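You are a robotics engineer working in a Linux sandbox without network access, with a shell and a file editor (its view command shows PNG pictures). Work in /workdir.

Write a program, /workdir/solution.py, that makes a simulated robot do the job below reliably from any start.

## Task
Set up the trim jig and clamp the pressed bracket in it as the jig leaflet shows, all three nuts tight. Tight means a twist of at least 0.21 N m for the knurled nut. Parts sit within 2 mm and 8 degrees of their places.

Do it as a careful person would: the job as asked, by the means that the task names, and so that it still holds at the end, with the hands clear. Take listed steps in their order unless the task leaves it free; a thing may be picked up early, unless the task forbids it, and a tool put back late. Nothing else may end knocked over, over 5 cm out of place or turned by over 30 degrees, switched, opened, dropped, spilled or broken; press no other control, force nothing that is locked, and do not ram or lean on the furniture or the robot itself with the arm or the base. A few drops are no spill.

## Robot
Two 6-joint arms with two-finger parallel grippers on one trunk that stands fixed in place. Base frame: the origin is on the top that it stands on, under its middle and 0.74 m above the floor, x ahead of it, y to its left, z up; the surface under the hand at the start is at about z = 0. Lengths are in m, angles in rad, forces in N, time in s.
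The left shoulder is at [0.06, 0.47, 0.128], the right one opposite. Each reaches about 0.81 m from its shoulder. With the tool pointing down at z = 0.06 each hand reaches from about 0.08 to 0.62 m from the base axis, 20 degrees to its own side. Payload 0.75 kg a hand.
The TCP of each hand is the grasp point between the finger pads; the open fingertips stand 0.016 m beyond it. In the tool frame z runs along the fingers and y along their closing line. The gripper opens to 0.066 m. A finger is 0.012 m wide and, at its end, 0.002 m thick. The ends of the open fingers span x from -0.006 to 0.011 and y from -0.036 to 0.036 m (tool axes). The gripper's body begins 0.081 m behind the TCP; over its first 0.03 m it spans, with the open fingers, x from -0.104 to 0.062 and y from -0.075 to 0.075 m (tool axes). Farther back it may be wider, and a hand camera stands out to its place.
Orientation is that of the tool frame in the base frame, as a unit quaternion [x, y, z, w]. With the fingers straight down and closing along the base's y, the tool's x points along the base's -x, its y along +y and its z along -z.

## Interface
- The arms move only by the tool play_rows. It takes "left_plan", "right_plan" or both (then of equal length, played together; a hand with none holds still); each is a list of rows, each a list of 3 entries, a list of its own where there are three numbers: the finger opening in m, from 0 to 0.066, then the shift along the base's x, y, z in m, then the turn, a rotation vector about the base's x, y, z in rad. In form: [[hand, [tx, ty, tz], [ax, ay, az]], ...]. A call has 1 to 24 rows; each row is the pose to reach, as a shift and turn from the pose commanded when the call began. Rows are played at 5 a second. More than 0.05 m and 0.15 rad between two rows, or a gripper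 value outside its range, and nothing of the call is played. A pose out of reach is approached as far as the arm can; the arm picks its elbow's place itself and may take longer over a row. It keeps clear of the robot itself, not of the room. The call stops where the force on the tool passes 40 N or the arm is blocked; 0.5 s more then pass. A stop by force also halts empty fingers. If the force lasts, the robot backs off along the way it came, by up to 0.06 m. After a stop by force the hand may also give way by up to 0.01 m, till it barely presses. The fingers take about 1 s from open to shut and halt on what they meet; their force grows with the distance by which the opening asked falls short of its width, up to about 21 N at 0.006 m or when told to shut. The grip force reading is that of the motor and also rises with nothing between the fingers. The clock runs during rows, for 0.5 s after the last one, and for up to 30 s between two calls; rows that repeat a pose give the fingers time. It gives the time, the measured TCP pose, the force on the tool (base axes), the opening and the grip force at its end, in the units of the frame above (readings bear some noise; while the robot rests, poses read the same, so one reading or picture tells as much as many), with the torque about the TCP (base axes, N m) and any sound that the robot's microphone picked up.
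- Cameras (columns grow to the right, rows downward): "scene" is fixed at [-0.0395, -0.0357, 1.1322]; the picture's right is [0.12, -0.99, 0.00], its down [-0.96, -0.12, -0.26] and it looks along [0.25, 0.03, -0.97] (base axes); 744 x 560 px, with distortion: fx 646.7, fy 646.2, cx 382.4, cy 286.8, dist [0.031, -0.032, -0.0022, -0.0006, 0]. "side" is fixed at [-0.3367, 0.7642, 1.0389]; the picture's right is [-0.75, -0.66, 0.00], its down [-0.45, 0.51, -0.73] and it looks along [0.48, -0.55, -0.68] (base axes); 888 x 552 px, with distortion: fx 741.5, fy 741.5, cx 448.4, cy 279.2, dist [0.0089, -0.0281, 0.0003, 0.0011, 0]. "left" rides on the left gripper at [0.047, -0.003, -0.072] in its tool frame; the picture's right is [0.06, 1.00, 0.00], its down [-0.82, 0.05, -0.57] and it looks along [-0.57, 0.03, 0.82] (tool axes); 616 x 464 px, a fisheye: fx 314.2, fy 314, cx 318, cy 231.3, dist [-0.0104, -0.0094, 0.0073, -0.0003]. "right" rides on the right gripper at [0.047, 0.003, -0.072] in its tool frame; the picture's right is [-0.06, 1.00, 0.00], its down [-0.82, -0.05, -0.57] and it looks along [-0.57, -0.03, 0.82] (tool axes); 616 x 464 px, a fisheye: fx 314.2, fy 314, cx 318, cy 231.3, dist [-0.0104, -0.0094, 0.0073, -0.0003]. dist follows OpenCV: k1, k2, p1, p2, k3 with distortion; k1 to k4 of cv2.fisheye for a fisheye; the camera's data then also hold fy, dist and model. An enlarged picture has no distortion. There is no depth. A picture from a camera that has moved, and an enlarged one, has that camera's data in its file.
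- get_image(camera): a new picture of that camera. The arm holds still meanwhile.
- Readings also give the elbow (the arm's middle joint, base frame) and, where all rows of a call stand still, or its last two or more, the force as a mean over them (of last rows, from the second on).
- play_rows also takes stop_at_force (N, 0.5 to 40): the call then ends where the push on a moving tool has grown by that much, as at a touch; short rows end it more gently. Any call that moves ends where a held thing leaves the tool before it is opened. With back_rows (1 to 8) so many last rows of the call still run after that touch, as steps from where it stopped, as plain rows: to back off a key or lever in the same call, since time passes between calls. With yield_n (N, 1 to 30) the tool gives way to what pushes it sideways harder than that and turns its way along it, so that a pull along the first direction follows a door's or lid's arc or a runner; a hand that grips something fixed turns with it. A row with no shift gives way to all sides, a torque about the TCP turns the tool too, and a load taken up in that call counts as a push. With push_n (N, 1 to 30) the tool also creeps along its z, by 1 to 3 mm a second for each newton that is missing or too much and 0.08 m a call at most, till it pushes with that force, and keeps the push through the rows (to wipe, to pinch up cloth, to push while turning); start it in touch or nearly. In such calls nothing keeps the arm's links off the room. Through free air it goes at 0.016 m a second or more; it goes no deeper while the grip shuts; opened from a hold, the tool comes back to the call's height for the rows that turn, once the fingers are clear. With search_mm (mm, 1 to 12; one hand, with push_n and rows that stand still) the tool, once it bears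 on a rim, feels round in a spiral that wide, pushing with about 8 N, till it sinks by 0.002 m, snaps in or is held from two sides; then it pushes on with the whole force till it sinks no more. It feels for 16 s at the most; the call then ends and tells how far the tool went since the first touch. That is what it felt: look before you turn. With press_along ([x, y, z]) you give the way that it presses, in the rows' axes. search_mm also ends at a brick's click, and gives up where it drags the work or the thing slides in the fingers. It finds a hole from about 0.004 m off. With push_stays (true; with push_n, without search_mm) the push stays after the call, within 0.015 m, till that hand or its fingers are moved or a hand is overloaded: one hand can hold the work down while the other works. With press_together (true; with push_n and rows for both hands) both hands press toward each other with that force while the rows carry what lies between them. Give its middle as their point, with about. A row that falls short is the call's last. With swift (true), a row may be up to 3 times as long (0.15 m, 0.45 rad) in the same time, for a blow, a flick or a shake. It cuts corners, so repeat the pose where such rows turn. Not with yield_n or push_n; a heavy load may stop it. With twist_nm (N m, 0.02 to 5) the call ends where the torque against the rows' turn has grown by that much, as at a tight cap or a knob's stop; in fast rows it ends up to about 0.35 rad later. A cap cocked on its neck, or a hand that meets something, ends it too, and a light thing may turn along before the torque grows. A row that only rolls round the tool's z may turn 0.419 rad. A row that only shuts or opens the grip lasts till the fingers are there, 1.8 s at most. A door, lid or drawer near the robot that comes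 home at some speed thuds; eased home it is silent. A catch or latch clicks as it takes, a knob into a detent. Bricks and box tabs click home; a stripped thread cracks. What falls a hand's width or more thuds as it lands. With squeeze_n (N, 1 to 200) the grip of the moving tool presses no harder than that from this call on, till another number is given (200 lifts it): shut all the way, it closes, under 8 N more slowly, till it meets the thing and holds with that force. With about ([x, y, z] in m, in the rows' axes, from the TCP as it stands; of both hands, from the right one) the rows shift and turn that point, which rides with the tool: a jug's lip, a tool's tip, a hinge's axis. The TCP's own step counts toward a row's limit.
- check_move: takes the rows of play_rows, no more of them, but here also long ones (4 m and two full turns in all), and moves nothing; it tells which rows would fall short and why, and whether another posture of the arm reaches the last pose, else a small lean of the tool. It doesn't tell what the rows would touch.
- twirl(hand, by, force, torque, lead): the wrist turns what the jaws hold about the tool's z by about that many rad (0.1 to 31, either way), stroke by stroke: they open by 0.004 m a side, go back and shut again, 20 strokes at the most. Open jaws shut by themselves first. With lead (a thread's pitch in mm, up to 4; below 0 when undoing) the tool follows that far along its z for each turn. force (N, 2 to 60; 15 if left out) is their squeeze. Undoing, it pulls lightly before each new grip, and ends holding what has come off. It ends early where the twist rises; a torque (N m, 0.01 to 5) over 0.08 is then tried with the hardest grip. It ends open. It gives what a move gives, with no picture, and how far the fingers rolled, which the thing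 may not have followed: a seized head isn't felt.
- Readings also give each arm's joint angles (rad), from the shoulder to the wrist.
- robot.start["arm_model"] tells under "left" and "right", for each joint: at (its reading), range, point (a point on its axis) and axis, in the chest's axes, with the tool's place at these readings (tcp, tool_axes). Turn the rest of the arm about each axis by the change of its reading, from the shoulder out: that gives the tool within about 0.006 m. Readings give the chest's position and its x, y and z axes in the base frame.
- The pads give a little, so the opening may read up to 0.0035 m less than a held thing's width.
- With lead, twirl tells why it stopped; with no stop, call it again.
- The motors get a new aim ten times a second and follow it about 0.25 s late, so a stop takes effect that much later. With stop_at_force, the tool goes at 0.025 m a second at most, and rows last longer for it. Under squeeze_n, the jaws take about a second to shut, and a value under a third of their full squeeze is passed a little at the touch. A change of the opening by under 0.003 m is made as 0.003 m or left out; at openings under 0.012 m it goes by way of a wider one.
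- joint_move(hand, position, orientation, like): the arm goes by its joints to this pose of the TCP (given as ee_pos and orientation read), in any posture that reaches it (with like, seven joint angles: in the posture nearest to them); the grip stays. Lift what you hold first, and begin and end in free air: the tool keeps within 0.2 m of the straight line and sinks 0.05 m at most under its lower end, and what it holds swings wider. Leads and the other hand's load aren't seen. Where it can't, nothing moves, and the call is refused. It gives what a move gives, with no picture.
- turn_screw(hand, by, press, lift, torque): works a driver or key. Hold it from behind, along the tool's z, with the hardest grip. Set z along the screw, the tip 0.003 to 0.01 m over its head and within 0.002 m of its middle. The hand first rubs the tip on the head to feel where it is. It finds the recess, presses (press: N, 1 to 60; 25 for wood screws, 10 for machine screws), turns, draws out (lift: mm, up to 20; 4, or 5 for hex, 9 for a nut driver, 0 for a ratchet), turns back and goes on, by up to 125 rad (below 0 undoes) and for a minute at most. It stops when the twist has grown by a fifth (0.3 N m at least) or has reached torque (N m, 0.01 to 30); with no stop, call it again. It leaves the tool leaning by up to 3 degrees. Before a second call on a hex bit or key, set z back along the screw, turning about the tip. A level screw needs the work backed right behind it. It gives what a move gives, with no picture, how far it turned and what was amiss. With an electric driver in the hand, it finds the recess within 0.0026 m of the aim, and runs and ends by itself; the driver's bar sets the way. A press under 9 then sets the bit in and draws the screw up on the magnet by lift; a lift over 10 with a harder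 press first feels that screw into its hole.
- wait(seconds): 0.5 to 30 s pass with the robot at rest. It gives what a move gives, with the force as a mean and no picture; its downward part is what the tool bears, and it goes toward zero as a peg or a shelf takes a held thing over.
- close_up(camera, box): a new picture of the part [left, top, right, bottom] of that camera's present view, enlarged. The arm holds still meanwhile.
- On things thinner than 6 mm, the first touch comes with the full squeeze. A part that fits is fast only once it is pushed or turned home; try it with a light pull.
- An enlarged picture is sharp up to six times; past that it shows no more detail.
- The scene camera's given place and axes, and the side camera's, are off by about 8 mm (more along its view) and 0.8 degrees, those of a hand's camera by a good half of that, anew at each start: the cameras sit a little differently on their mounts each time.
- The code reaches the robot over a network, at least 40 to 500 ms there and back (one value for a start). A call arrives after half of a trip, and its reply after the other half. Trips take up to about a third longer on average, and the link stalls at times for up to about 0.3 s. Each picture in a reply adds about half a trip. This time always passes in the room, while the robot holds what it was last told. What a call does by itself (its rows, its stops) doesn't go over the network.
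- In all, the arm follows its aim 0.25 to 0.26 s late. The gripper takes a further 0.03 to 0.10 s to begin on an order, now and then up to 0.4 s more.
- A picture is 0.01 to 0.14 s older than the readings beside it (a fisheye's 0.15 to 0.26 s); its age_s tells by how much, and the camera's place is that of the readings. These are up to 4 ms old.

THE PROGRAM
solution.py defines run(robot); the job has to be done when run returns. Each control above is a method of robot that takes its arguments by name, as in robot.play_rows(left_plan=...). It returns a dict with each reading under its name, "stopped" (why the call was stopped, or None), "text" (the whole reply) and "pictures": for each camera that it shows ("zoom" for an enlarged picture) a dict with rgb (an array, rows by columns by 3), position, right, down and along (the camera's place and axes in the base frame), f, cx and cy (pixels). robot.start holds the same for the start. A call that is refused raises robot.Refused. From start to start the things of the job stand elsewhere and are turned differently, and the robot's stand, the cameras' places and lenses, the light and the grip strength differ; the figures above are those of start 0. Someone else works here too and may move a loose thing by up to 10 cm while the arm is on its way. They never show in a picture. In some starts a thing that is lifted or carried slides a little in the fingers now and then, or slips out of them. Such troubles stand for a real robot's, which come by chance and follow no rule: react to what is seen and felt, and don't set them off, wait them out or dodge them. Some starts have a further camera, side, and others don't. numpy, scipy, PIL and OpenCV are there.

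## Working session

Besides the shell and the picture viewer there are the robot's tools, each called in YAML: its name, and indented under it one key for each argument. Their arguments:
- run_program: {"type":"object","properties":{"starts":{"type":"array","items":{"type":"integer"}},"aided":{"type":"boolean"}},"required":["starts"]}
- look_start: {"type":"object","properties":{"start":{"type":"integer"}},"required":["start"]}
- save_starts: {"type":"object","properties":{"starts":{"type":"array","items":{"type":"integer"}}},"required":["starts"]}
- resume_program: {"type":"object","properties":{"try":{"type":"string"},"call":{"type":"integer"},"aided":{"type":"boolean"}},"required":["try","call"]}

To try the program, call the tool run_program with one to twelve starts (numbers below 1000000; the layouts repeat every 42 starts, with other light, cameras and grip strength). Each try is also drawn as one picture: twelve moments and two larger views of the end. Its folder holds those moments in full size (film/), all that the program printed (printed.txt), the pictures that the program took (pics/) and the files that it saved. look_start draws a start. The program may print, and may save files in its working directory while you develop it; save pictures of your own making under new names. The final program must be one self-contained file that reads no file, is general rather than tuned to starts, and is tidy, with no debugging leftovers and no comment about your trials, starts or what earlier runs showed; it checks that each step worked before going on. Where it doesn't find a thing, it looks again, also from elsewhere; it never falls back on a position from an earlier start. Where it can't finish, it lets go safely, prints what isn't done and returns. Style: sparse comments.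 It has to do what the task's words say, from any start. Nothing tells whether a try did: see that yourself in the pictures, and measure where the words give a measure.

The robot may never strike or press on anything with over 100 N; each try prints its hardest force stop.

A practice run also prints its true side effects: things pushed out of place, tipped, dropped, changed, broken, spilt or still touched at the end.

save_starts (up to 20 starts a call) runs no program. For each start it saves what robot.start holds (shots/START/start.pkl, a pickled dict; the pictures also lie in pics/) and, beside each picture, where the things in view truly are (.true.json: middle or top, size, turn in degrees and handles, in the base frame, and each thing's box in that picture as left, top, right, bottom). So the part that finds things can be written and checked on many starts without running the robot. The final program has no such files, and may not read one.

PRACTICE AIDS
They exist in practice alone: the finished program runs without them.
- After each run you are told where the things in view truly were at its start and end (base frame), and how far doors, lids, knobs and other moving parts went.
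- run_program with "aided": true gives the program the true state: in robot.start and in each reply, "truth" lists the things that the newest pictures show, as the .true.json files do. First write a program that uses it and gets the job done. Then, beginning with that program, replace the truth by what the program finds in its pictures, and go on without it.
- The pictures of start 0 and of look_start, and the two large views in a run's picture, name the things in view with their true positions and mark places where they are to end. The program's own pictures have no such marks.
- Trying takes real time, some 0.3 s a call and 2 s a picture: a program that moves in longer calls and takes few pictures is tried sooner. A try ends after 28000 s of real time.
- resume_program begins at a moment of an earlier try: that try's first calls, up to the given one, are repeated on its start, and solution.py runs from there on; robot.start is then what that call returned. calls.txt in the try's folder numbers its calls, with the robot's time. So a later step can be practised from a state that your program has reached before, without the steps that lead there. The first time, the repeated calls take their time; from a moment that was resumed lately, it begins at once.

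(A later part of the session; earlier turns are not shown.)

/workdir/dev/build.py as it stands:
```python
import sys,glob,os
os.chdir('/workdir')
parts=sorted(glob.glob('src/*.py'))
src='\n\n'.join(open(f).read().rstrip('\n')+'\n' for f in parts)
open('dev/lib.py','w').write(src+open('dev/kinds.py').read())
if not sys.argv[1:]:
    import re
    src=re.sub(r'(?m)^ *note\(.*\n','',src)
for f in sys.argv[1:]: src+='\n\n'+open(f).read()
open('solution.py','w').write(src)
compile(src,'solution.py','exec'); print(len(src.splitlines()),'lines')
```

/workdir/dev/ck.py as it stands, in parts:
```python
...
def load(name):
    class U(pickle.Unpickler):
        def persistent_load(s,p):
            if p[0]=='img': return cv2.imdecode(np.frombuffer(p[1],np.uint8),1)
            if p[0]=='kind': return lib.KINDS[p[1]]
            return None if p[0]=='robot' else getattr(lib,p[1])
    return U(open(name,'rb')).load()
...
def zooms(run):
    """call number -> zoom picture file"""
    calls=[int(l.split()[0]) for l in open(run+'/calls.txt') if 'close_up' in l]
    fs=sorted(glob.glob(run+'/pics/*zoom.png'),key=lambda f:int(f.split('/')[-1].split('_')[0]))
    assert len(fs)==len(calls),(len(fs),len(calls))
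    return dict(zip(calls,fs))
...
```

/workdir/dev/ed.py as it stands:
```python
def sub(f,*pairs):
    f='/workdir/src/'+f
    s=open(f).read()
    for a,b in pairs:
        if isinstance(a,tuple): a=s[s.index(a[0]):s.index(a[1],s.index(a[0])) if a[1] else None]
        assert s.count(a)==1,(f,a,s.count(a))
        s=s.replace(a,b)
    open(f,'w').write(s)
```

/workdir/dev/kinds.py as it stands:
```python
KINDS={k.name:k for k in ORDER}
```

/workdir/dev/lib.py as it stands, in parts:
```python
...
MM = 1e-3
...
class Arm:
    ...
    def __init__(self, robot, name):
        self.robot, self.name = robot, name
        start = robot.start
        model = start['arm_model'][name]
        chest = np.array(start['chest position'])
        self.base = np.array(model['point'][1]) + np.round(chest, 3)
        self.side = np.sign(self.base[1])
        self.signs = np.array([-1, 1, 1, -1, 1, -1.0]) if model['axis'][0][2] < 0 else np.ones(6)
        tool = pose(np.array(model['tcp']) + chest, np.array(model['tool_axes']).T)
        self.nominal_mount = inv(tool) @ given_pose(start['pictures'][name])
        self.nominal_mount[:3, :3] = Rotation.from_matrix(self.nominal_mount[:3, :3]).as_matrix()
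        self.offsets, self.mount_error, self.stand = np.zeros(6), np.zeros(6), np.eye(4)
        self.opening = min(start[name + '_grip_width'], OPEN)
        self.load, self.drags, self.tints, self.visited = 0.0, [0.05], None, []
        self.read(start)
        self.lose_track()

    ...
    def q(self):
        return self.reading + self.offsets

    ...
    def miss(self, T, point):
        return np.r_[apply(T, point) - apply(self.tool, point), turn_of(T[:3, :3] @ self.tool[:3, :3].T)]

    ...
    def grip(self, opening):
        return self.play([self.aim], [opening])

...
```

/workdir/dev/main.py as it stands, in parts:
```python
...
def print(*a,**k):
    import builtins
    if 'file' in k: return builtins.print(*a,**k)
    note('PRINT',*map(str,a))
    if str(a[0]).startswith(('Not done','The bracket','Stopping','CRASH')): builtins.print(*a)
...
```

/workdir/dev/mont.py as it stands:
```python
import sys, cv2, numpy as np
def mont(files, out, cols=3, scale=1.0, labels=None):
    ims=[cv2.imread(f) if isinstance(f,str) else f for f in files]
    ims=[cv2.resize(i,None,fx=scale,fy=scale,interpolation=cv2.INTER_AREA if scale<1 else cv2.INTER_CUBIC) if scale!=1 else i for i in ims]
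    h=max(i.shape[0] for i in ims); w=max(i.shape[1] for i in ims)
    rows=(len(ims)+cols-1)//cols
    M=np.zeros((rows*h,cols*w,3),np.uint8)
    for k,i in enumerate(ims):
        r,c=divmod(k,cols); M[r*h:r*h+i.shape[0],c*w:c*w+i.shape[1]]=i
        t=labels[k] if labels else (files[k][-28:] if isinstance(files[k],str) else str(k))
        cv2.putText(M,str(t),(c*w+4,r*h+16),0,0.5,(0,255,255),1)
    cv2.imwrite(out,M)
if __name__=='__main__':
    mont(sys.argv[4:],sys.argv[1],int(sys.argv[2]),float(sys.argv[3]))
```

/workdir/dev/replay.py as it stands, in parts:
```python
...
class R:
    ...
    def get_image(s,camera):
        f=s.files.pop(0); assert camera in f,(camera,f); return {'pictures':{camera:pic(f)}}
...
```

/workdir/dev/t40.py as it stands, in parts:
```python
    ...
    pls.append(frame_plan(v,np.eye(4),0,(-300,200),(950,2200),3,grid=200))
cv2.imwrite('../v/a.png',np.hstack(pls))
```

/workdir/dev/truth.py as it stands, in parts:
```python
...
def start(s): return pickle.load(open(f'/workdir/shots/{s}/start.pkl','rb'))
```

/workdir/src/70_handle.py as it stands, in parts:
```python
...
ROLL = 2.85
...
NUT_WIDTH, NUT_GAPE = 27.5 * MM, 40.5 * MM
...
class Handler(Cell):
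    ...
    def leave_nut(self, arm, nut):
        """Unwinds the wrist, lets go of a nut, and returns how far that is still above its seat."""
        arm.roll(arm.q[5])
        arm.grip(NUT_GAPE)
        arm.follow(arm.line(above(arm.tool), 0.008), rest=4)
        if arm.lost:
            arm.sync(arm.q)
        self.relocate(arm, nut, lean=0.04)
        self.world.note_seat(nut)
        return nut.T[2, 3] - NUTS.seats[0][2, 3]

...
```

View /workdir/v/ends.png

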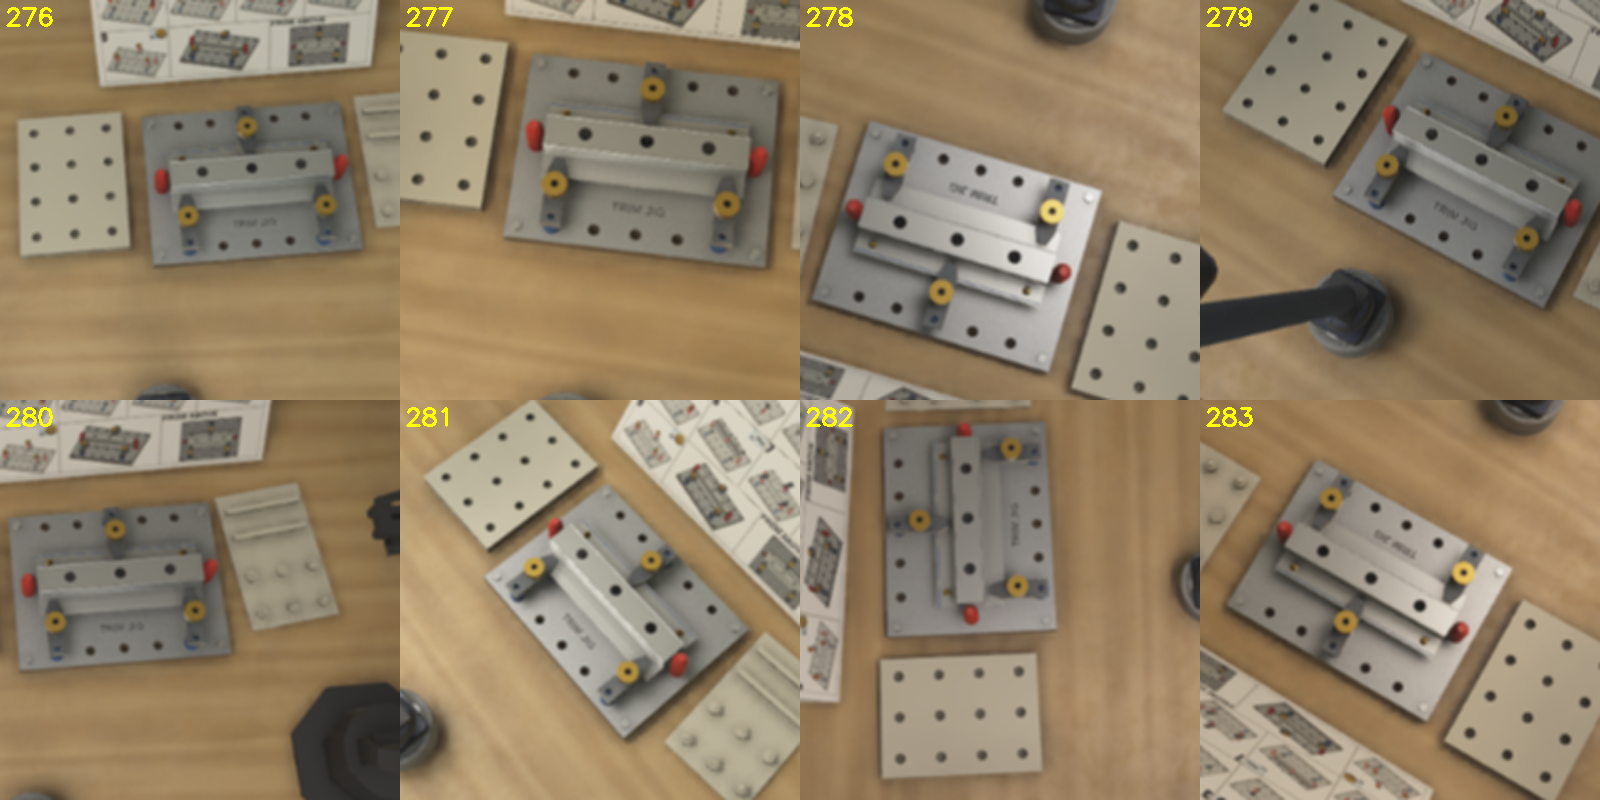

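```bash
cd /workdir; awk '{printf "%s:%s:%s ", $1,$2,substr($4,1,1)}' runs/061_start277/calls.txt | fold -w 200; grep -n joint_move runs/061_start277/calls.txt | tr '\n' ';'
```

```text
1:1.9:j 2:3.5:j 3:3.6:g 4:7.8:p 5:7.9:g 6:11.6:p 7:11.7:g 8:16.9:p 9:17.1:g 10:21.0:p 11:21.1:g 12:26.7:p 13:26.8:g 14:29.9:p 15:30.0:g 16:33.7:p 17:33.8:g 18:37.4:p 19:37.5:g 20:39.9:p 21:40.0:g 22:4
2.3:p 23:42.4:g 24:46.9:p 25:47.0:g 26:49.9:p 27:50.0:g 28:52.4:p 29:52.5:g 30:55.0:p 31:55.1:g 32:59.2:p 33:59.3:g 34:61.8:p 35:61.9:g 36:64.2:p 37:64.4:g 38:66.9:p 39:67.0:g 40:70.5:p 41:73.9:p 42:7
4.1:g 43:77.9:p 44:78.0:g 45:83.3:p 46:83.4:g 47:87.3:p 48:87.4:g 49:93.1:p 50:93.2:g 51:96.1:p 52:96.2:g 53:99.7:p 54:99.9:g 55:103.4:p 56:103.5:g 57:105.8:p 58:105.9:g 59:108.2:p 60:108.3:g 61:112.8
:p 62:113.0:g 63:115.8:p 64:116.0:g 65:118.3:p 66:118.4:g 67:120.9:p 68:121.0:g 69:125.1:p 70:125.2:g 71:127.5:p 72:127.7:g 73:130.2:p 74:130.3:g 75:132.6:p 76:132.7:g 77:166.0:p 78:166.1:g 79:170.0:p
 80:170.2:g 81:174.3:p 82:174.4:g 83:178.3:p 84:178.4:g 85:186.6:p 86:188.4:p 87:191.7:p 88:191.8:c 89:193.3:p 90:194.7:p 91:196.0:p 92:197.4:p 93:201.1:p 94:201.2:c 95:202.9:p 96:204.0:p 97:209.0:p 9
8:210.7:p 99:211.7:p 100:213.7:p 101:213.8:c 102:218.7:p 103:224.1:p 104:226.2:p 105:226.3:c 106:227.8:p 107:229.2:p 108:230.4:p 109:231.4:p 110:232.6:p 111:234.1:p 112:237.5:p 113:237.7:c 114:239.2:p
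 115:240.4:p 116:245.5:p 117:246.7:p 118:251.9:p 119:252.9:p 120:254.0:p 121:259.0:p 122:260.7:p 123:261.7:p 124:263.7:p 125:263.8:c 126:274.2:p 127:274.3:c 128:275.9:p 129:277.3:p 130:278.4:p 131:279
.4:p 132:280.8:p 133:286.4:p 134:288.8:p 135:289.0:c 136:290.5:p 137:292.1:p 138:293.3:p 139:295.4:p 140:295.5:c 141:302.4:p 142:304.4:p 143:304.5:c 144:306.1:p 145:307.5:p 146:308.7:p 147:310.1:p 148
:315.6:p 149:316.8:p 150:316.9:c 151:318.5:p 152:319.6:p 153:324.6:p 154:326.2:p 155:327.3:p 156:329.3:p 157:329.4:c 158:334.8:p 159:340.3:p 160:342.2:p 161:342.3:c 162:343.8:p 163:345.2:p 164:346.5:p
 165:347.9:p 166:353.6:p 167:358.0:p 168:358.2:c 169:359.7:p 170:364.8:p 171:366.4:p 172:367.4:p 173:369.5:p 174:369.6:c 175:374.3:p 176:374.4:c 177:375.8:p 178:377.2:p 179:378.4:p 180:380.1:p 181:384
.8:p 182:384.9:c 183:386.4:p 184:391.5:p 185:393.1:p 186:394.1:p 187:396.2:p 188:396.3:c 189:406.8:p 190:406.9:c 191:408.5:p 192:409.9:p 193:410.9:p 194:412.2:p 195:413.6:p 196:419.1:p 197:421.1:p 198
:421.2:c 199:423.0:p 200:428.1:p 201:429.7:p 202:430.7:p 203:432.7:p 204:432.9:c 205:442.9:p 206:444.7:p 207:449.4:p 208:449.5:c 209:451.0:p 210:452.5:p 211:453.5:p 212:454.7:p 213:456.2:p 214:459.4:p
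 215:459.5:c 216:461.1:p 217:462.1:p 218:463.2:p 219:468.2:p 220:469.8:p 221:470.9:p 222:472.9:p 223:473.0:c 224:491.6:p 225:491.8:c 226:493.3:p 227:494.8:p 228:495.8:p 229:497.0:p 230:498.4:p 231:501
.5:p 232:501.6:c 233:503.2:p 234:504.8:p 235:505.8:p 236:507.9:p 237:508.0:c 238:514.7:p 239:516.7:p 240:516.9:c 241:518.4:p 242:519.8:p 243:520.9:p 244:522.1:p 245:523.5:p 246:529.1:p 247:530.8:p 248
:530.9:c 249:532.5:p 250:537.5:p 251:539.1:p 252:540.1:p 253:542.2:p 254:542.3:c 255:547.4:p 256:550.4:p 257:550.6:c 258:552.1:p 259:553.5:p 260:554.6:p 261:555.6:p 262:557.0:p 263:559.9:p 264:560.0:c
 265:561.8:p 266:566.8:p 267:568.4:p 268:569.5:p 269:571.5:p 270:571.6:c 271:575.8:p 272:581.3:p 273:583.1:p 274:583.2:c 275:584.8:p 276:586.2:p 277:587.2:p 278:588.5:p 279:589.9:p 280:595.4:p 281:597
.4:p 282:597.5:c 283:599.1:p 284:600.1:p 285:601.1:p 286:606.2:p 287:607.8:p 288:608.9:p 289:610.9:p 290:611.0:c 291:614.6:p 292:614.7:c 293:616.0:p 294:617.5:p 295:618.5:p 296:619.5:p 297:620.6:p 298
:622.3:p 299:623.7:p 300:628.9:p 301:629.0:c 302:630.6:p 303:631.6:p 304:636.7:p 305:638.3:p 306:639.3:p 307:641.4:p 308:641.5:c 309:647.2:p 310:650.8:p 311:650.9:c 312:652.2:p 313:653.7:p 314:654.7:p
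 315:656.0:p 316:657.4:p 317:660.6:p 318:660.8:c 319:662.3:p 320:667.3:p 321:669.0:p 322:670.0:p 323:672.0:p 324:672.1:c 325:677.8:p 326:679.6:p 327:679.8:c 328:681.3:p 329:682.7:p 330:684.0:p 331:685
.4:p 332:690.8:p 333:692.0:p 334:692.3:c 335:693.8:p 336:694.9:p 337:696.0:p 338:697.0:p 339:702.1:p 340:703.1:p 341:704.1:p 342:705.2:p 343:706.2:p 344:711.3:p 345:712.9:p 346:713.9:p 347:715.9:p 348
:716.1:c 349:719.0:p 350:719.1:c 351:720.6:p 352:722.1:p 353:723.1:p 354:724.3:p 355:725.8:p 356:729.6:p 357:729.8:c 358:731.3:p 359:732.3:p 360:733.4:p 361:738.5:p 362:740.1:p 363:741.2:p 364:743.2:p
 365:743.3:c 366:749.8:p 367:749.9:c 368:751.4:p 369:752.9:p 370:753.9:p 371:755.3:p 372:760.7:p 373:762.0:p 374:762.1:c 375:763.6:p 376:764.7:p 377:769.7:p 378:770.9:p 379:772.0:p 380:774.0:p 381:774
.1:c 382:777.9:p 383:778.0:c 384:779.5:p 385:781.0:p 386:782.0:p 387:783.2:p 388:784.7:p 389:790.3:p 390:791.9:p 391:792.1:c 392:793.6:p 393:798.7:p 394:799.9:p 395:800.9:p 396:802.9:p 397:803.1:c 398
:809.1:p 399:810.8:p 400:810.9:c 401:812.4:p 402:813.9:p 403:814.9:p 404:816.3:p 405:821.8:p 406:823.8:p 407:823.9:c 408:825.5:p 409:826.5:p 410:831.6:p 411:832.8:p 412:833.8:p 413:835.9:p 414:836.0:c
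 415:841.2:p 416:841.4:c 417:842.9:p 418:844.3:p 419:845.5:p 420:847.0:p 421:851.2:p 422:851.3:c 423:853.1:p 424:858.2:p 425:859.8:p 426:861.0:p 427:863.0:p 428:863.2:c 429:868.7:p 430:870.9:p 431:871
.1:c 432:872.4:p 433:873.8:p 434:875.0:p 435:880.1:p 436:883.7:p 437:884.7:p 438:888.4:p 439:889.4:p 440:890.9:p 441:894.7:p 442:895.8:p 443:899.4:p 444:900.4:p 445:901.5:p 446:905.1:p 447:906.1:p 448
:909.8:p 449:911.0:p 450:914.6:p 451:915.6:p 452:919.3:p 453:920.3:p 454:921.5:p 455:925.2:p 456:926.4:p 457:930.0:p 458:931.1:p 459:932.1:p 460:935.7:p 461:936.7:p 462:940.4:p 463:941.4:p 464:942.8:p
 465:945.9:p 466:947.0:p 467:948.0:p 468:950.8:p 469:951.7:j 470:951.8:c 471:955.9:p 472:956.0:c 473:957.5:p 474:959.0:p 475:960.0:p 476:961.4:p 477:966.9:p 478:967.0:c 479:968.3:p 480:969.2:j 481:971
.5:p 482:971.6:c 483:973.4:p 484:978.4:p 485:980.0:p 486:981.1:p 487:983.1:p 488:983.2:c 489:985.6:p 490:985.7:c 491:987.2:p 492:988.6:p 493:989.7:p 494:990.7:p 495:995.8:p 496:999.4:p 497:1000.5:p 49
8:1004.1:p 499:1005.1:p 500:1006.2:p 501:1007.2:p 502:1010.8:p 503:1011.8:p 504:1015.5:p 505:1016.5:p 506:1017.7:p 507:1021.4:p 508:1022.4:p 509:1026.0:p 510:1027.1:p 511:1028.1:p 512:1031.7:p 513:103
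2.8:p 514:1036.4:p 515:1037.4:p 516:1038.6:p 517:1042.3:p 518:1043.3:p 519:1046.9:p 520:1048.0:p 521:1049.0:p 522:1052.6:p 523:1053.7:p 524:1057.3:p 525:1058.5:p 526:1061.5:p 527:1062.5:p 528:1063.5:p
 529:1066.6:p 530:1067.4:j 531:1067.5:c 532:1072.1:p 533:1072.2:c 534:1073.5:p 535:1075.0:p 536:1076.0:p 537:1077.0:p 538:1078.5:p 539:1081.9:p 540:1082.0:c 541:1083.8:p 542:1084.9:p 543:1089.9:p 544:
1091.5:p 545:1092.6:p 546:1094.6:p 547:1094.7:c 548:1099.7:p 549:1103.9:p 550:1104.0:c 551:1105.6:p 552:1107.0:p 553:1108.0:p 554:1109.1:p 555:1114.1:p 556:1117.7:p 557:1118.8:p 558:1122.4:p 559:1123.
4:p 560:1124.5:p 561:1130.1:p 562:1131.1:p 563:1134.8:p 564:1135.8:p 565:1137.0:p 566:1141.5:p 567:1142.5:p 568:1146.1:p 569:1147.4:p 570:1151.0:p 571:1152.0:p 572:1155.6:p 573:1156.7:p 574:1157.7:p 5
75:1161.3:p 576:1162.4:p 577:1166.0:p 578:1167.0:p 579:1168.3:p 580:1171.9:p 581:1172.9:p 582:1176.6:p 583:1177.6:p 584:1178.6:p 585:1179.8:p 586:1183.2:p 587:1184.3:p 588:1185.3:p 589:1188.1:p 590:11
89.0:j 591:1189.1:c 592:1193.2:p 593:1193.4:c 594:1194.9:p 595:1196.3:p 596:1197.5:p 597:1198.7:p 598:1199.7:p 599:1200.8:p 600:1201.8:p 601:1202.8:p 602:1203.8:p 603:1204.9:p 604:1205.9:p 605:1206.9:
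p 606:1208.0:p 607:1209.5:p 608:1210.4:j 609:1210.5:c 610:1212.0:p 611:1213.3:p 612:1214.4:j 613:1218.9:p 614:1222.7:p 615:1222.8:c 616:1224.3:p 617:1225.8:p 618:1226.8:p 619:1227.8:p 620:1228.9:p 621
:1229.9:p 622:1230.9:p 623:1231.9:p 624:1233.0:p 625:1234.0:p 626:1235.0:p 627:1236.0:p 628:1238.9:p 629:1239.0:c 630:1241.7:p 631:1241.8:c 632:1243.4:p 633:1244.8:p 634:1245.9:p 635:1246.9:p 636:1248
.1:p 637:1249.2:p 638:1250.2:p 639:1251.2:p 640:1252.2:p 641:1253.3:p 642:1254.5:p 643:1255.5:p 644:1258.3:p 645:1258.4:c 646:1260.6:p 647:1260.7:c 648:1262.2:p 649:1263.6:p 650:1264.9:p 651:1265.9:p 
652:1266.9:p 653:1267.9:p 654:1269.1:p 655:1270.1:p 656:1271.1:p 657:1272.2:p 658:1273.2:p 659:1276.0:p 660:1276.1:c 661:1280.5:p 1:1 1.9 s joint_move;2:2 3.5 s joint_move;469:469 951.7 s joint_move;480:480 969.2 s joint_move;530:530 1067.4 s joint_move;590:590 1189.0 s joint_move;608:608 1210.4 s joint_move;612:612 1214.4 s joint_move;
```

View /workdir/runs/061_start277/film.png

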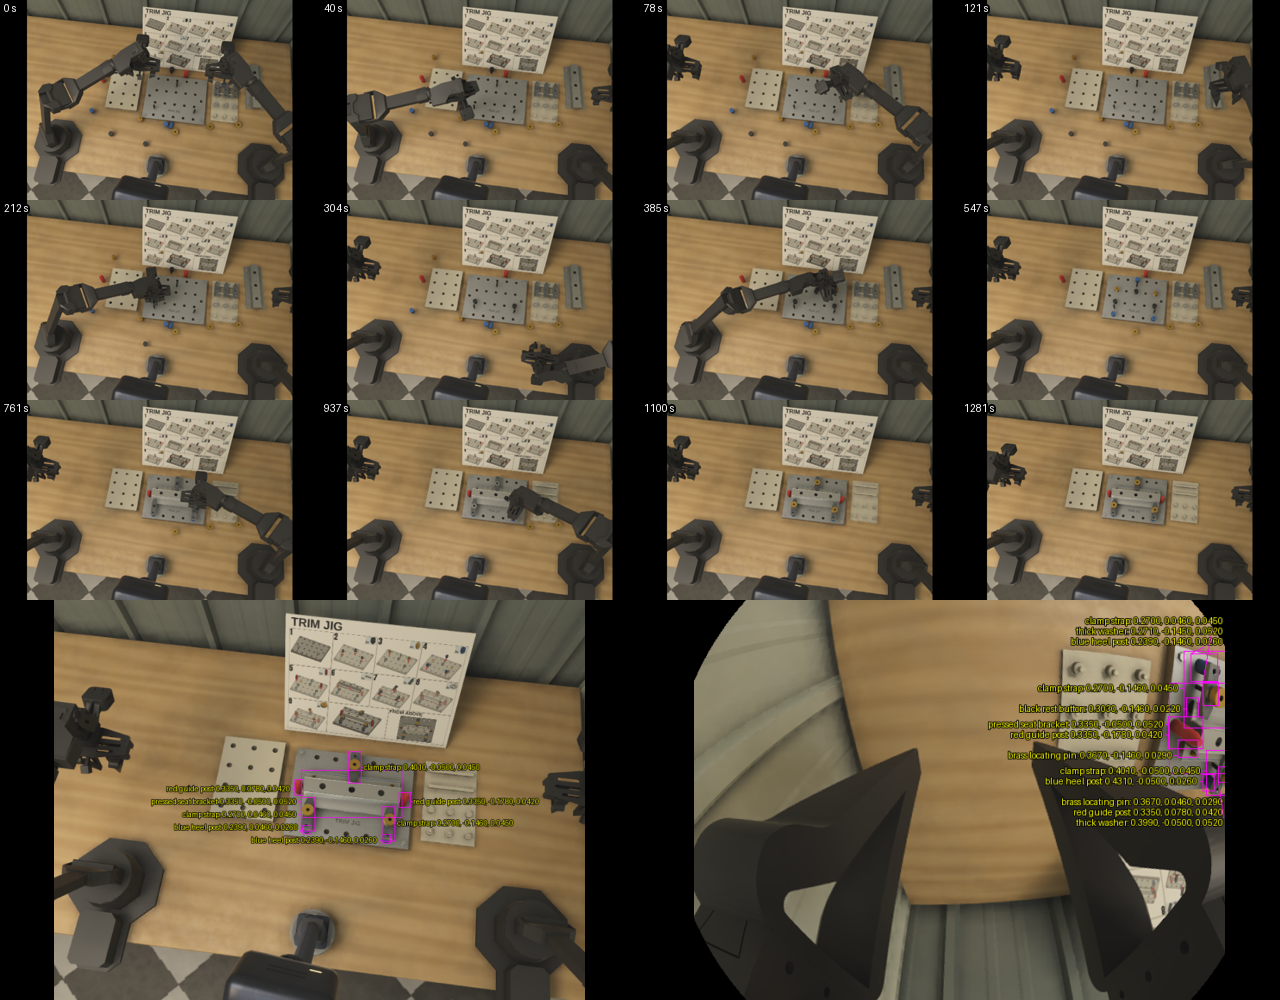

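```bash
cd /workdir/dev; python3 - <<'E'
from ck import *
Zs=zooms('../runs/061_start277'); ims=[]
for c,f in Zs.items():
    if c>=545:
        d=json.load(open(f[:-4]+'.json')); im=cv2.resize(cv2.imread(f),(300,300),interpolation=cv2.INTER_AREA)
        print(c,np.array(d['position'])*1e3,d['along'],d['right'])
        cv2.putText(im,'%d'%c,(3,15),0,0.5,(0,255,255),1); ims.append(im)
while len(ims)%5: ims.append(ims[0]*0)
cv2.imwrite('../v/a.png',np.vstack([np.hstack(ims[i:i+5]) for i in range(0,len(ims),5)]))
E
```

```text
547 [281.   80.8 198. ] [-0.1083, -0.5801, -0.8073] [0.9941, -0.0676, -0.0847]
550 [279.2   4.1 197.9] [-0.1489, 0.538, -0.8297] [-0.9784, -0.2023, 0.0444]
591 [301.7  82.2 186.3] [-0.4032, -0.448, -0.798] [0.7551, -0.6555, -0.0135]
593 [232.   73.4 187.1] [0.4541, -0.332, -0.8267] [0.5421, 0.8394, -0.0393]
609 [254.3  91.3 140.1] [0.2492, -0.4966, -0.8314] [0.8744, 0.4844, -0.0273]
615 [ 266.8 -197.8  186.5] [0.0453, 0.5681, -0.8216] [-0.9791, 0.1887, 0.0765]
629 [ 244.9 -186.6  188.6] [0.3139, 0.447, -0.8376] [-0.7621, 0.6449, 0.0585]
631 [ 393.5 -101.4  184.3] [0.0889, 0.5729, -0.8147] [-0.9605, 0.2658, 0.082]
645 [380.5 -94.3 193.3] [0.2832, 0.5016, -0.8175] [-0.7997, 0.594, 0.0875]
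647 [370.7 -86.2 185.3] [0.3726, 0.3855, -0.8441] [-0.6435, 0.7628, 0.0643]
660 [359.4 -67.8 188.3] [0.4922, 0.1652, -0.8546] [-0.2519, 0.9668, 0.0419]
```

View /workdir/v/a.png

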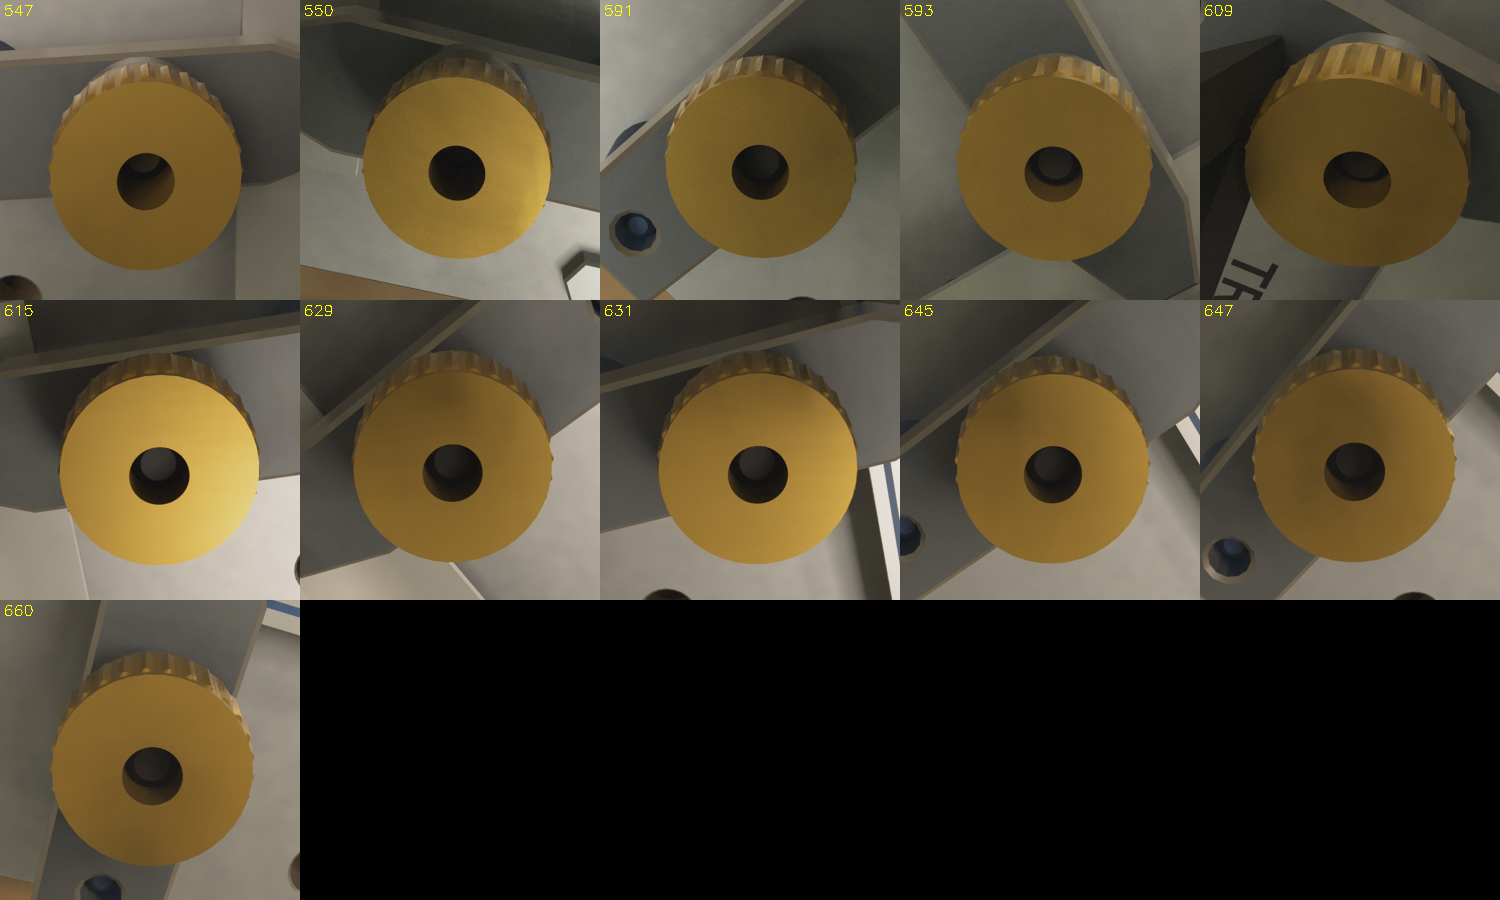

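```bash
cd /workdir; cat > solution.py <<'E'
import numpy as np
from scipy.spatial.transform import Rotation as R
def run(robot):
    p0=np.array(robot.start['left_ee_pos']); M=R.from_quat(robot.start['left_orientation']).as_matrix()
    def show(tag,r):
        print(tag,'d(tool)',np.round(M.T@(r['left_ee_pos']-p0)*1e3,1),'F',np.round(M.T@r['left_ft_force'],1),'T',r['left_wrist_torque'],'w',r['left_grip_width'],'q',r['left_joint angles'],r.get('stopped'))
    print(p0,M.round(2).tolist()); show('held',robot.start)
    robot.get_image(camera='left')
    show('open',robot.play_rows(left_plan=[[0.0405,[0,0,0],[0,0,0]]]))
    robot.get_image(camera='left')
    for k in range(5):
        r=robot.play_rows(left_plan=[[0.0405,[0,0,0.008],[0,0,0]]]); show('up',r)
        if r['stopped']: break
    robot.get_image(camera='left')
E
```

```text
(no output)
```

resume_program:
  try: "061_start277"
  call: 605

```text
start 277: the program ran to its end; ended at 1213 s after 9 calls; force stops 0; side effects: none; picture: runs/062_start277/film.png
truly, at the start (base frame, m): black rest button middle [0.093, 0.062, 0.016], turned 169.0 degrees; black rest button middle [0.12, 0.229, 0.016], turned -142.0 degrees; black rest button middle [0.488, -0.015, 0.011], turned -90.0 degrees; brass locating pin middle [0.519, 0.291, 0.023], turned 141.0 degrees; brass locating pin middle [0.208, 0.105, 0.023], turned -143.0 degrees; red guide post middle [0.385, 0.321, 0.036], turned 60.0 degrees; red guide post middle [0.466, -0.089, 0.036], turned 163.0 degrees; blue heel post middle [0.197, -0.019, 0.02], turned 89.0 degrees; blue heel post middle [0.22, 0.34, 0.02], turned -15.0 degrees; blue heel post middle [0.199, -0.042, 0.011], turned 77.0 degrees; pressed seat bracket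 middle [0.448, -0.438, 0.015], turned 4.0 degrees; clamp strap middle [0.409, -0.249, 0.02], turned -90.0 degrees; thick washer middle [0.327, -0.249, 0.017], turned -90.0 degrees; clamp strap middle [0.409, -0.295, 0.02], turned -90.0 degrees; thick washer middle [0.327, -0.295, 0.017], turned -90.0 degrees; clamp strap middle [0.409, -0.341, 0.02], turned -90.0 degrees
truly, at the end (base frame, m): black rest button middle [0.303, -0.146, 0.022], turned 140.0 degrees; black rest button middle [0.303, 0.046, 0.022], turned -128.0 degrees; black rest button middle [0.367, -0.05, 0.022], turned -63.0 degrees; brass locating pin middle [0.367, -0.146, 0.029], turned 50.0 degrees; brass locating pin middle [0.367, 0.046, 0.029], turned 157.0 degrees; red guide post middle [0.335, 0.078, 0.042], turned 60.0 degrees; red guide post middle [0.335, -0.178, 0.042], turned -32.0 degrees; blue heel post middle [0.239, -0.146, 0.026], turned 30.0 degrees; blue heel post middle [0.239, 0.046, 0.026], turned 152.0 degrees; blue heel post middle [0.431, -0.05, 0.026], turned -169.0 degrees; pressed seat bracket middle [0.335, -0.05, 0.052], turned -90.0 degrees; clamp strap middle [0.27, -0.146, 0.045], turned -90.0 degrees; thick washer middle [0.271, -0.146, 0.052], turned 90.0 degrees; clamp strap middle [0.269, 0.046, 0.045], turned -90.0 degrees; thick washer middle [0.399, -0.05, 0.052], turned 107.0 degrees; clamp strap middle [0.402, -0.05, 0.045], turned 90.0 degrees
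[0.269  0.0461 0.0674] [[-0.41, 0.91, -0.04], [0.91, 0.41, -0.01], [0.0, -0.04, -1.0]]
held d(tool) [0. 0. 0.] F [ 2.9  0.6 -1.8] T [-0.15, -0.06, 0.02] w 0.0255 q [1.096, 0.476, 0.0, 1.435, 0.04, 1.234, -0.065] None
open d(tool) [ 0.4  6.4 -0.3] F [ 2.7  3.7 -1.6] T [-0.07, -0.09, -0.01] w 0.04 q [1.086, 0.476, 0.0, 1.435, 0.033, 1.236, -0.066] None
up d(tool) [ 1.   6.3 -0.4] F [-0.3  2.3  8.8] T [-0.05, -0.29, 0.14] w 0.0403 q [1.086, 0.48, 0.0, 1.429, 0.033, 1.244, -0.059] None
up d(tool) [ 2.9  0.6 -4.3] F [ 3.7 -0.5  1.3] T [-0.08, -0.09, 0.0] w 0.0407 q [1.094, 0.48, 0.0, 1.415, 0.04, 1.278, -0.061] None
up d(tool) [ 2.9  0.3 -8.6] F [ 1.8 -0.6  2.4] T [-0.1, -0.04, 0.0] w 0.0407 q [1.094, 0.48, 0.0, 1.4, 0.04, 1.3, -0.061] None
up d(tool) [  3.7  -0.  -13.1] F [0.  0.5 2.4] T [-0.1, -0.08, -0.01] w 0.0407 q [1.094, 0.478, 0.0, 1.386, 0.04, 1.323, -0.061] None
up d(tool) [  2.8  -0.3 -19.2] F [0.8 0.6 2.5] T [-0.06, -0.04, 0.01] w 0.0407 q [1.094, 0.478, 0.0, 1.367, 0.04, 1.347, -0.061] None
```

```bash
cd /workdir; cat > dev/snag.py <<'E'
import numpy as np
from scipy.spatial.transform import Rotation as R
def run(robot):
    p0=np.array(robot.start['left_ee_pos']); M=R.from_quat(robot.start['left_orientation']).as_matrix()
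    def show(tag,r):
        print(tag,'d(tool)',np.round(M.T@(r['left_ee_pos']-p0)*1e3,1),'F',np.round(M.T@r['left_ft_force'],1),'T',r['left_wrist_torque'],'w',r['left_grip_width'],r['left_joint angles'][-1],r.get('stopped'))
    go=lambda tag,rows,**k: show(tag,robot.play_rows(left_plan=rows,**k))
    O=0.0405; z=[0,0,0]; ax=M[:,2]
    go('open',[[O,z,z]])
    BODY
E
sed "s/BODY/go('fwd .08',[[O,z,(0.08*ax).tolist()]]); go('fwd .16',[[O,z,(0.08*ax).tolist()]]); go('back',[[O,z,(-0.16*ax).tolist()]]); go('back .08',[[O,z,(-0.08*ax).tolist()]]); go('lift',[[O,[0,0,0.02+0.008*k],z] for k in range(6)])/" dev/snag.py > solution.py
```

```text
(no output)
```

resume_program:
  try: "061_start277"
  call: 605

```text
start 277: the program ran to its end; ended at 1214 s after 6 calls; force stops 0; side effects: none; picture: runs/063_start277/film.png
truly, at the start (base frame, m): black rest button middle [0.093, 0.062, 0.016], turned 169.0 degrees; black rest button middle [0.12, 0.229, 0.016], turned -142.0 degrees; black rest button middle [0.488, -0.015, 0.011], turned -90.0 degrees; brass locating pin middle [0.519, 0.291, 0.023], turned 141.0 degrees; brass locating pin middle [0.208, 0.105, 0.023], turned -143.0 degrees; red guide post middle [0.385, 0.321, 0.036], turned 60.0 degrees; red guide post middle [0.466, -0.089, 0.036], turned 163.0 degrees; blue heel post middle [0.197, -0.019, 0.02], turned 89.0 degrees; blue heel post middle [0.22, 0.34, 0.02], turned -15.0 degrees; blue heel post middle [0.199, -0.042, 0.011], turned 77.0 degrees; pressed seat bracket middle [0.448, -0.438, 0.015], turned 4.0 degrees; clamp strap middle [0.409, -0.249, 0.02], turned -90.0 degrees; thick washer middle [0.327, -0.249, 0.017], turned -90.0 degrees; clamp strap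 middle [0.409, -0.295, 0.02], turned -90.0 degrees; thick washer middle [0.327, -0.295, 0.017], turned -90.0 degrees; clamp strap middle [0.409, -0.341, 0.02], turned -90.0 degrees
truly, at the end (base frame, m): black rest button middle [0.303, -0.146, 0.022], turned 140.0 degrees; black rest button middle [0.303, 0.046, 0.022], turned -128.0 degrees; brass locating pin middle [0.367, -0.146, 0.029], turned 50.0 degrees; brass locating pin middle [0.367, 0.046, 0.029], turned 157.0 degrees; red guide post middle [0.335, 0.078, 0.042], turned 60.0 degrees; red guide post middle [0.335, -0.178, 0.042], turned -32.0 degrees; blue heel post middle [0.239, -0.146, 0.026], turned 30.0 degrees; blue heel post middle [0.239, 0.046, 0.026], turned 152.0 degrees; blue heel post middle [0.431, -0.05, 0.026], turned -169.0 degrees; pressed seat bracket middle [0.335, -0.05, 0.052], turned -90.0 degrees; clamp strap middle [0.27, -0.146, 0.045], turned -90.0 degrees; thick washer middle [0.271, -0.146, 0.052], turned 90.0 degrees; clamp strap middle [0.269, 0.046, 0.045], turned -90.0 degrees; thick washer middle [0.399, -0.05, 0.052], turned 107.0 degrees; clamp strap middle [0.402, -0.05, 0.045], turned 90.0 degrees; thick washer middle [0.271, 0.046, 0.052], turned 122.0 degrees
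open d(tool) [ 0.3  6.5 -0.5] F [ 4.   4.  -2.9] T [-0.09, -0.07, -0.05] w 0.04 -0.066 None
fwd .08 d(tool) [-0.8  6.3 -0.4] F [-3.8  1.9 -3.4] T [0.07, 0.04, 0.11] w 0.04 -0.131 None
fwd .16 d(tool) [-1.2  0.8 -0.1] F [-1.5  0.7 -1.4] T [-0.03, -0.06, 0.02] w 0.0407 -0.225 None
back d(tool) [-0.8  0.2 -0. ] F [-0.5 -0.3 -3.7] T [0.0, -0.05, -0.05] w 0.0407 -0.075 None
back .08 d(tool) [-0.9  0.1 -0. ] F [-1.7 -0.4 -4.5] T [0.04, -0.03, -0.07] w 0.0403 0.003 None
lift d(tool) [  1.5  -1.9 -38. ] F [ 0.3 -0.2  3.3] T [-0.12, 0.01, 0.03] w 0.0407 0.017 None
```

```bash
cd /workdir; sed "s/BODY/go('fwd .2',[[O,z,(0.2*ax).tolist()]]*2); go('lift',[[O,[0,0,0.02+0.008*k],z] for k in range(6)])/" dev/snag.py > solution.py; cd dev; cat > e_tmp.py <<'E'
from ed import sub
sub('70_handle.py',
('''        """Unwinds the wrist, lets go of a nut, and returns how far that is still above its seat."""
        arm.roll(arm.q[5])
        arm.grip(NUT_GAPE)
''','''        """Unwinds the wrist, lets go of a nut, and returns how far that is still above its seat."""
        arm.roll(arm.q[5])
        held, roll = arm.tool, arm.q[5]
        arm.grip(NUT_GAPE)
        for swing in (0.2, 0.4, -0.05):
            # A finger that is caught in the knurl draws the opening hand aside.
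            if abs(arm.miss(held, (0, 0, 0))[:3] @ held[:3, 1]) > 3.5 * MM:
                arm.roll(np.clip(roll + swing, -ROLL, ROLL))
'''))
E
python3 e_tmp.py
```

```text
(no output)
```

resume_program:
  try: "061_start277"
  call: 605

```text
start 277: the program ran to its end; ended at 1211 s after 3 calls; force stops 0; side effects: none; picture: runs/064_start277/film.png
truly, at the start (base frame, m): black rest button middle [0.093, 0.062, 0.016], turned 169.0 degrees; black rest button middle [0.12, 0.229, 0.016], turned -142.0 degrees; black rest button middle [0.488, -0.015, 0.011], turned -90.0 degrees; brass locating pin middle [0.519, 0.291, 0.023], turned 141.0 degrees; brass locating pin middle [0.208, 0.105, 0.023], turned -143.0 degrees; red guide post middle [0.385, 0.321, 0.036], turned 60.0 degrees; red guide post middle [0.466, -0.089, 0.036], turned 163.0 degrees; blue heel post middle [0.197, -0.019, 0.02], turned 89.0 degrees; blue heel post middle [0.22, 0.34, 0.02], turned -15.0 degrees; blue heel post middle [0.199, -0.042, 0.011], turned 77.0 degrees; pressed seat bracket middle [0.448, -0.438, 0.015], turned 4.0 degrees; clamp strap middle [0.409, -0.249, 0.02], turned -90.0 degrees; thick washer middle [0.327, -0.249, 0.017], turned -90.0 degrees; clamp strap middle [0.409, -0.295, 0.02], turned -90.0 degrees; thick washer middle [0.327, -0.295, 0.017], turned -90.0 degrees; clamp strap middle [0.409, -0.341, 0.02], turned -90.0 degrees
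truly, at the end (base frame, m): black rest button middle [0.303, -0.146, 0.022], turned 140.0 degrees; black rest button middle [0.303, 0.046, 0.022], turned -128.0 degrees; brass locating pin middle [0.367, -0.146, 0.029], turned 50.0 degrees; brass locating pin middle [0.367, 0.046, 0.029], turned 157.0 degrees; red guide post middle [0.335, 0.078, 0.042], turned 60.0 degrees; red guide post middle [0.335, -0.178, 0.042], turned -32.0 degrees; blue heel post middle [0.239, -0.146, 0.026], turned 30.0 degrees; blue heel post middle [0.239, 0.046, 0.026], turned 152.0 degrees; blue heel post middle [0.431, -0.05, 0.026], turned -169.0 degrees; pressed seat bracket middle [0.335, -0.05, 0.052], turned -90.0 degrees; clamp strap middle [0.27, -0.146, 0.045], turned -90.0 degrees; thick washer middle [0.271, -0.146, 0.052], turned 90.0 degrees; clamp strap middle [0.269, 0.046, 0.045], turned -90.0 degrees; thick washer middle [0.399, -0.05, 0.052], turned 107.0 degrees; clamp strap middle [0.402, -0.05, 0.045], turned 90.0 degrees; thick washer middle [0.271, 0.046, 0.052], turned 122.0 degrees
open d(tool) [ 0.3  6.5 -0.5] F [ 4.   4.  -2.9] T [-0.09, -0.07, -0.05] w 0.04 -0.066 None
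fwd .2 d(tool) [-1.7  2.4 -0.4] F [ 0.2 -0.9 -0.5] T [-0.05, -0.08, 0.0] w 0.0407 -0.262 None
lift d(tool) [  3.   -1.5 -38. ] F [-0.4  0.   2.4] T [-0.07, -0.07, -0.01] w 0.0407 -0.264 None
```

```bash
cd /workdir; python3 dev/build.py; python3 dev/unused.py | tail -1; diff keep/solution_061.py solution.py; cp solution.py keep/solution_065.py; rm -rf keep/src_065; cp -r src keep/src_065; grep -n "#" solution.py | cut -c1-150
```

```text
2353 lines
long []
2071a2072
>         held, roll = arm.tool, arm.q[5]
2072a2074,2077
>         for swing in (0.2, 0.4, -0.05):
>             # A finger that is caught in the knurl draws the opening hand aside.
>             if abs(arm.miss(held, (0, 0, 0))[:3] @ held[:3, 1]) > 3.5 * MM:
>                 arm.roll(np.clip(roll + swing, -ROLL, ROLL))
31:# ---------------------------------------------------------------- poses
101:# ---------------------------------------------------------------- arms
346:# ---------------------------------------------------------------- shapes (given in mm, kept in m)
515:# ---------------------------------------------------------------- pictures
624:# ---------------------------------------------------------------- fitting shapes to pictures
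730:# ---------------------------------------------------------------- calibration
843:# ---------------------------------------------------------------- colours
897:# ---------------------------------------------------------------- the room, and moving in it
900:# Both from the plate's middle; walls stand at the table's right and beyond it.
1092:# ---------------------------------------------------------------- the kinds of parts
1109:END_ON = (-15, -28, -40)  # the camera looks along the part and sees its lean poorly
1173:# ---------------------------------------------------------------- finding things
1575:# ---------------------------------------------------------------- planning how a part gets to its seat
1778:# ---------------------------------------------------------------- the robot at its table
1780:# Offset from the plate's middle (x, y toward the arm's side, z), then the tool's yaw, pitch and roll.
1784:# Bearing from the shoulder toward the table's middle, distance, the tool's yaw and its backward lean.
1906:# ---------------------------------------------------------------- picking, placing and screwing
2075:            # A finger that is caught in the knurl draws the opening hand aside.
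2122:# ---------------------------------------------------------------- the job
```

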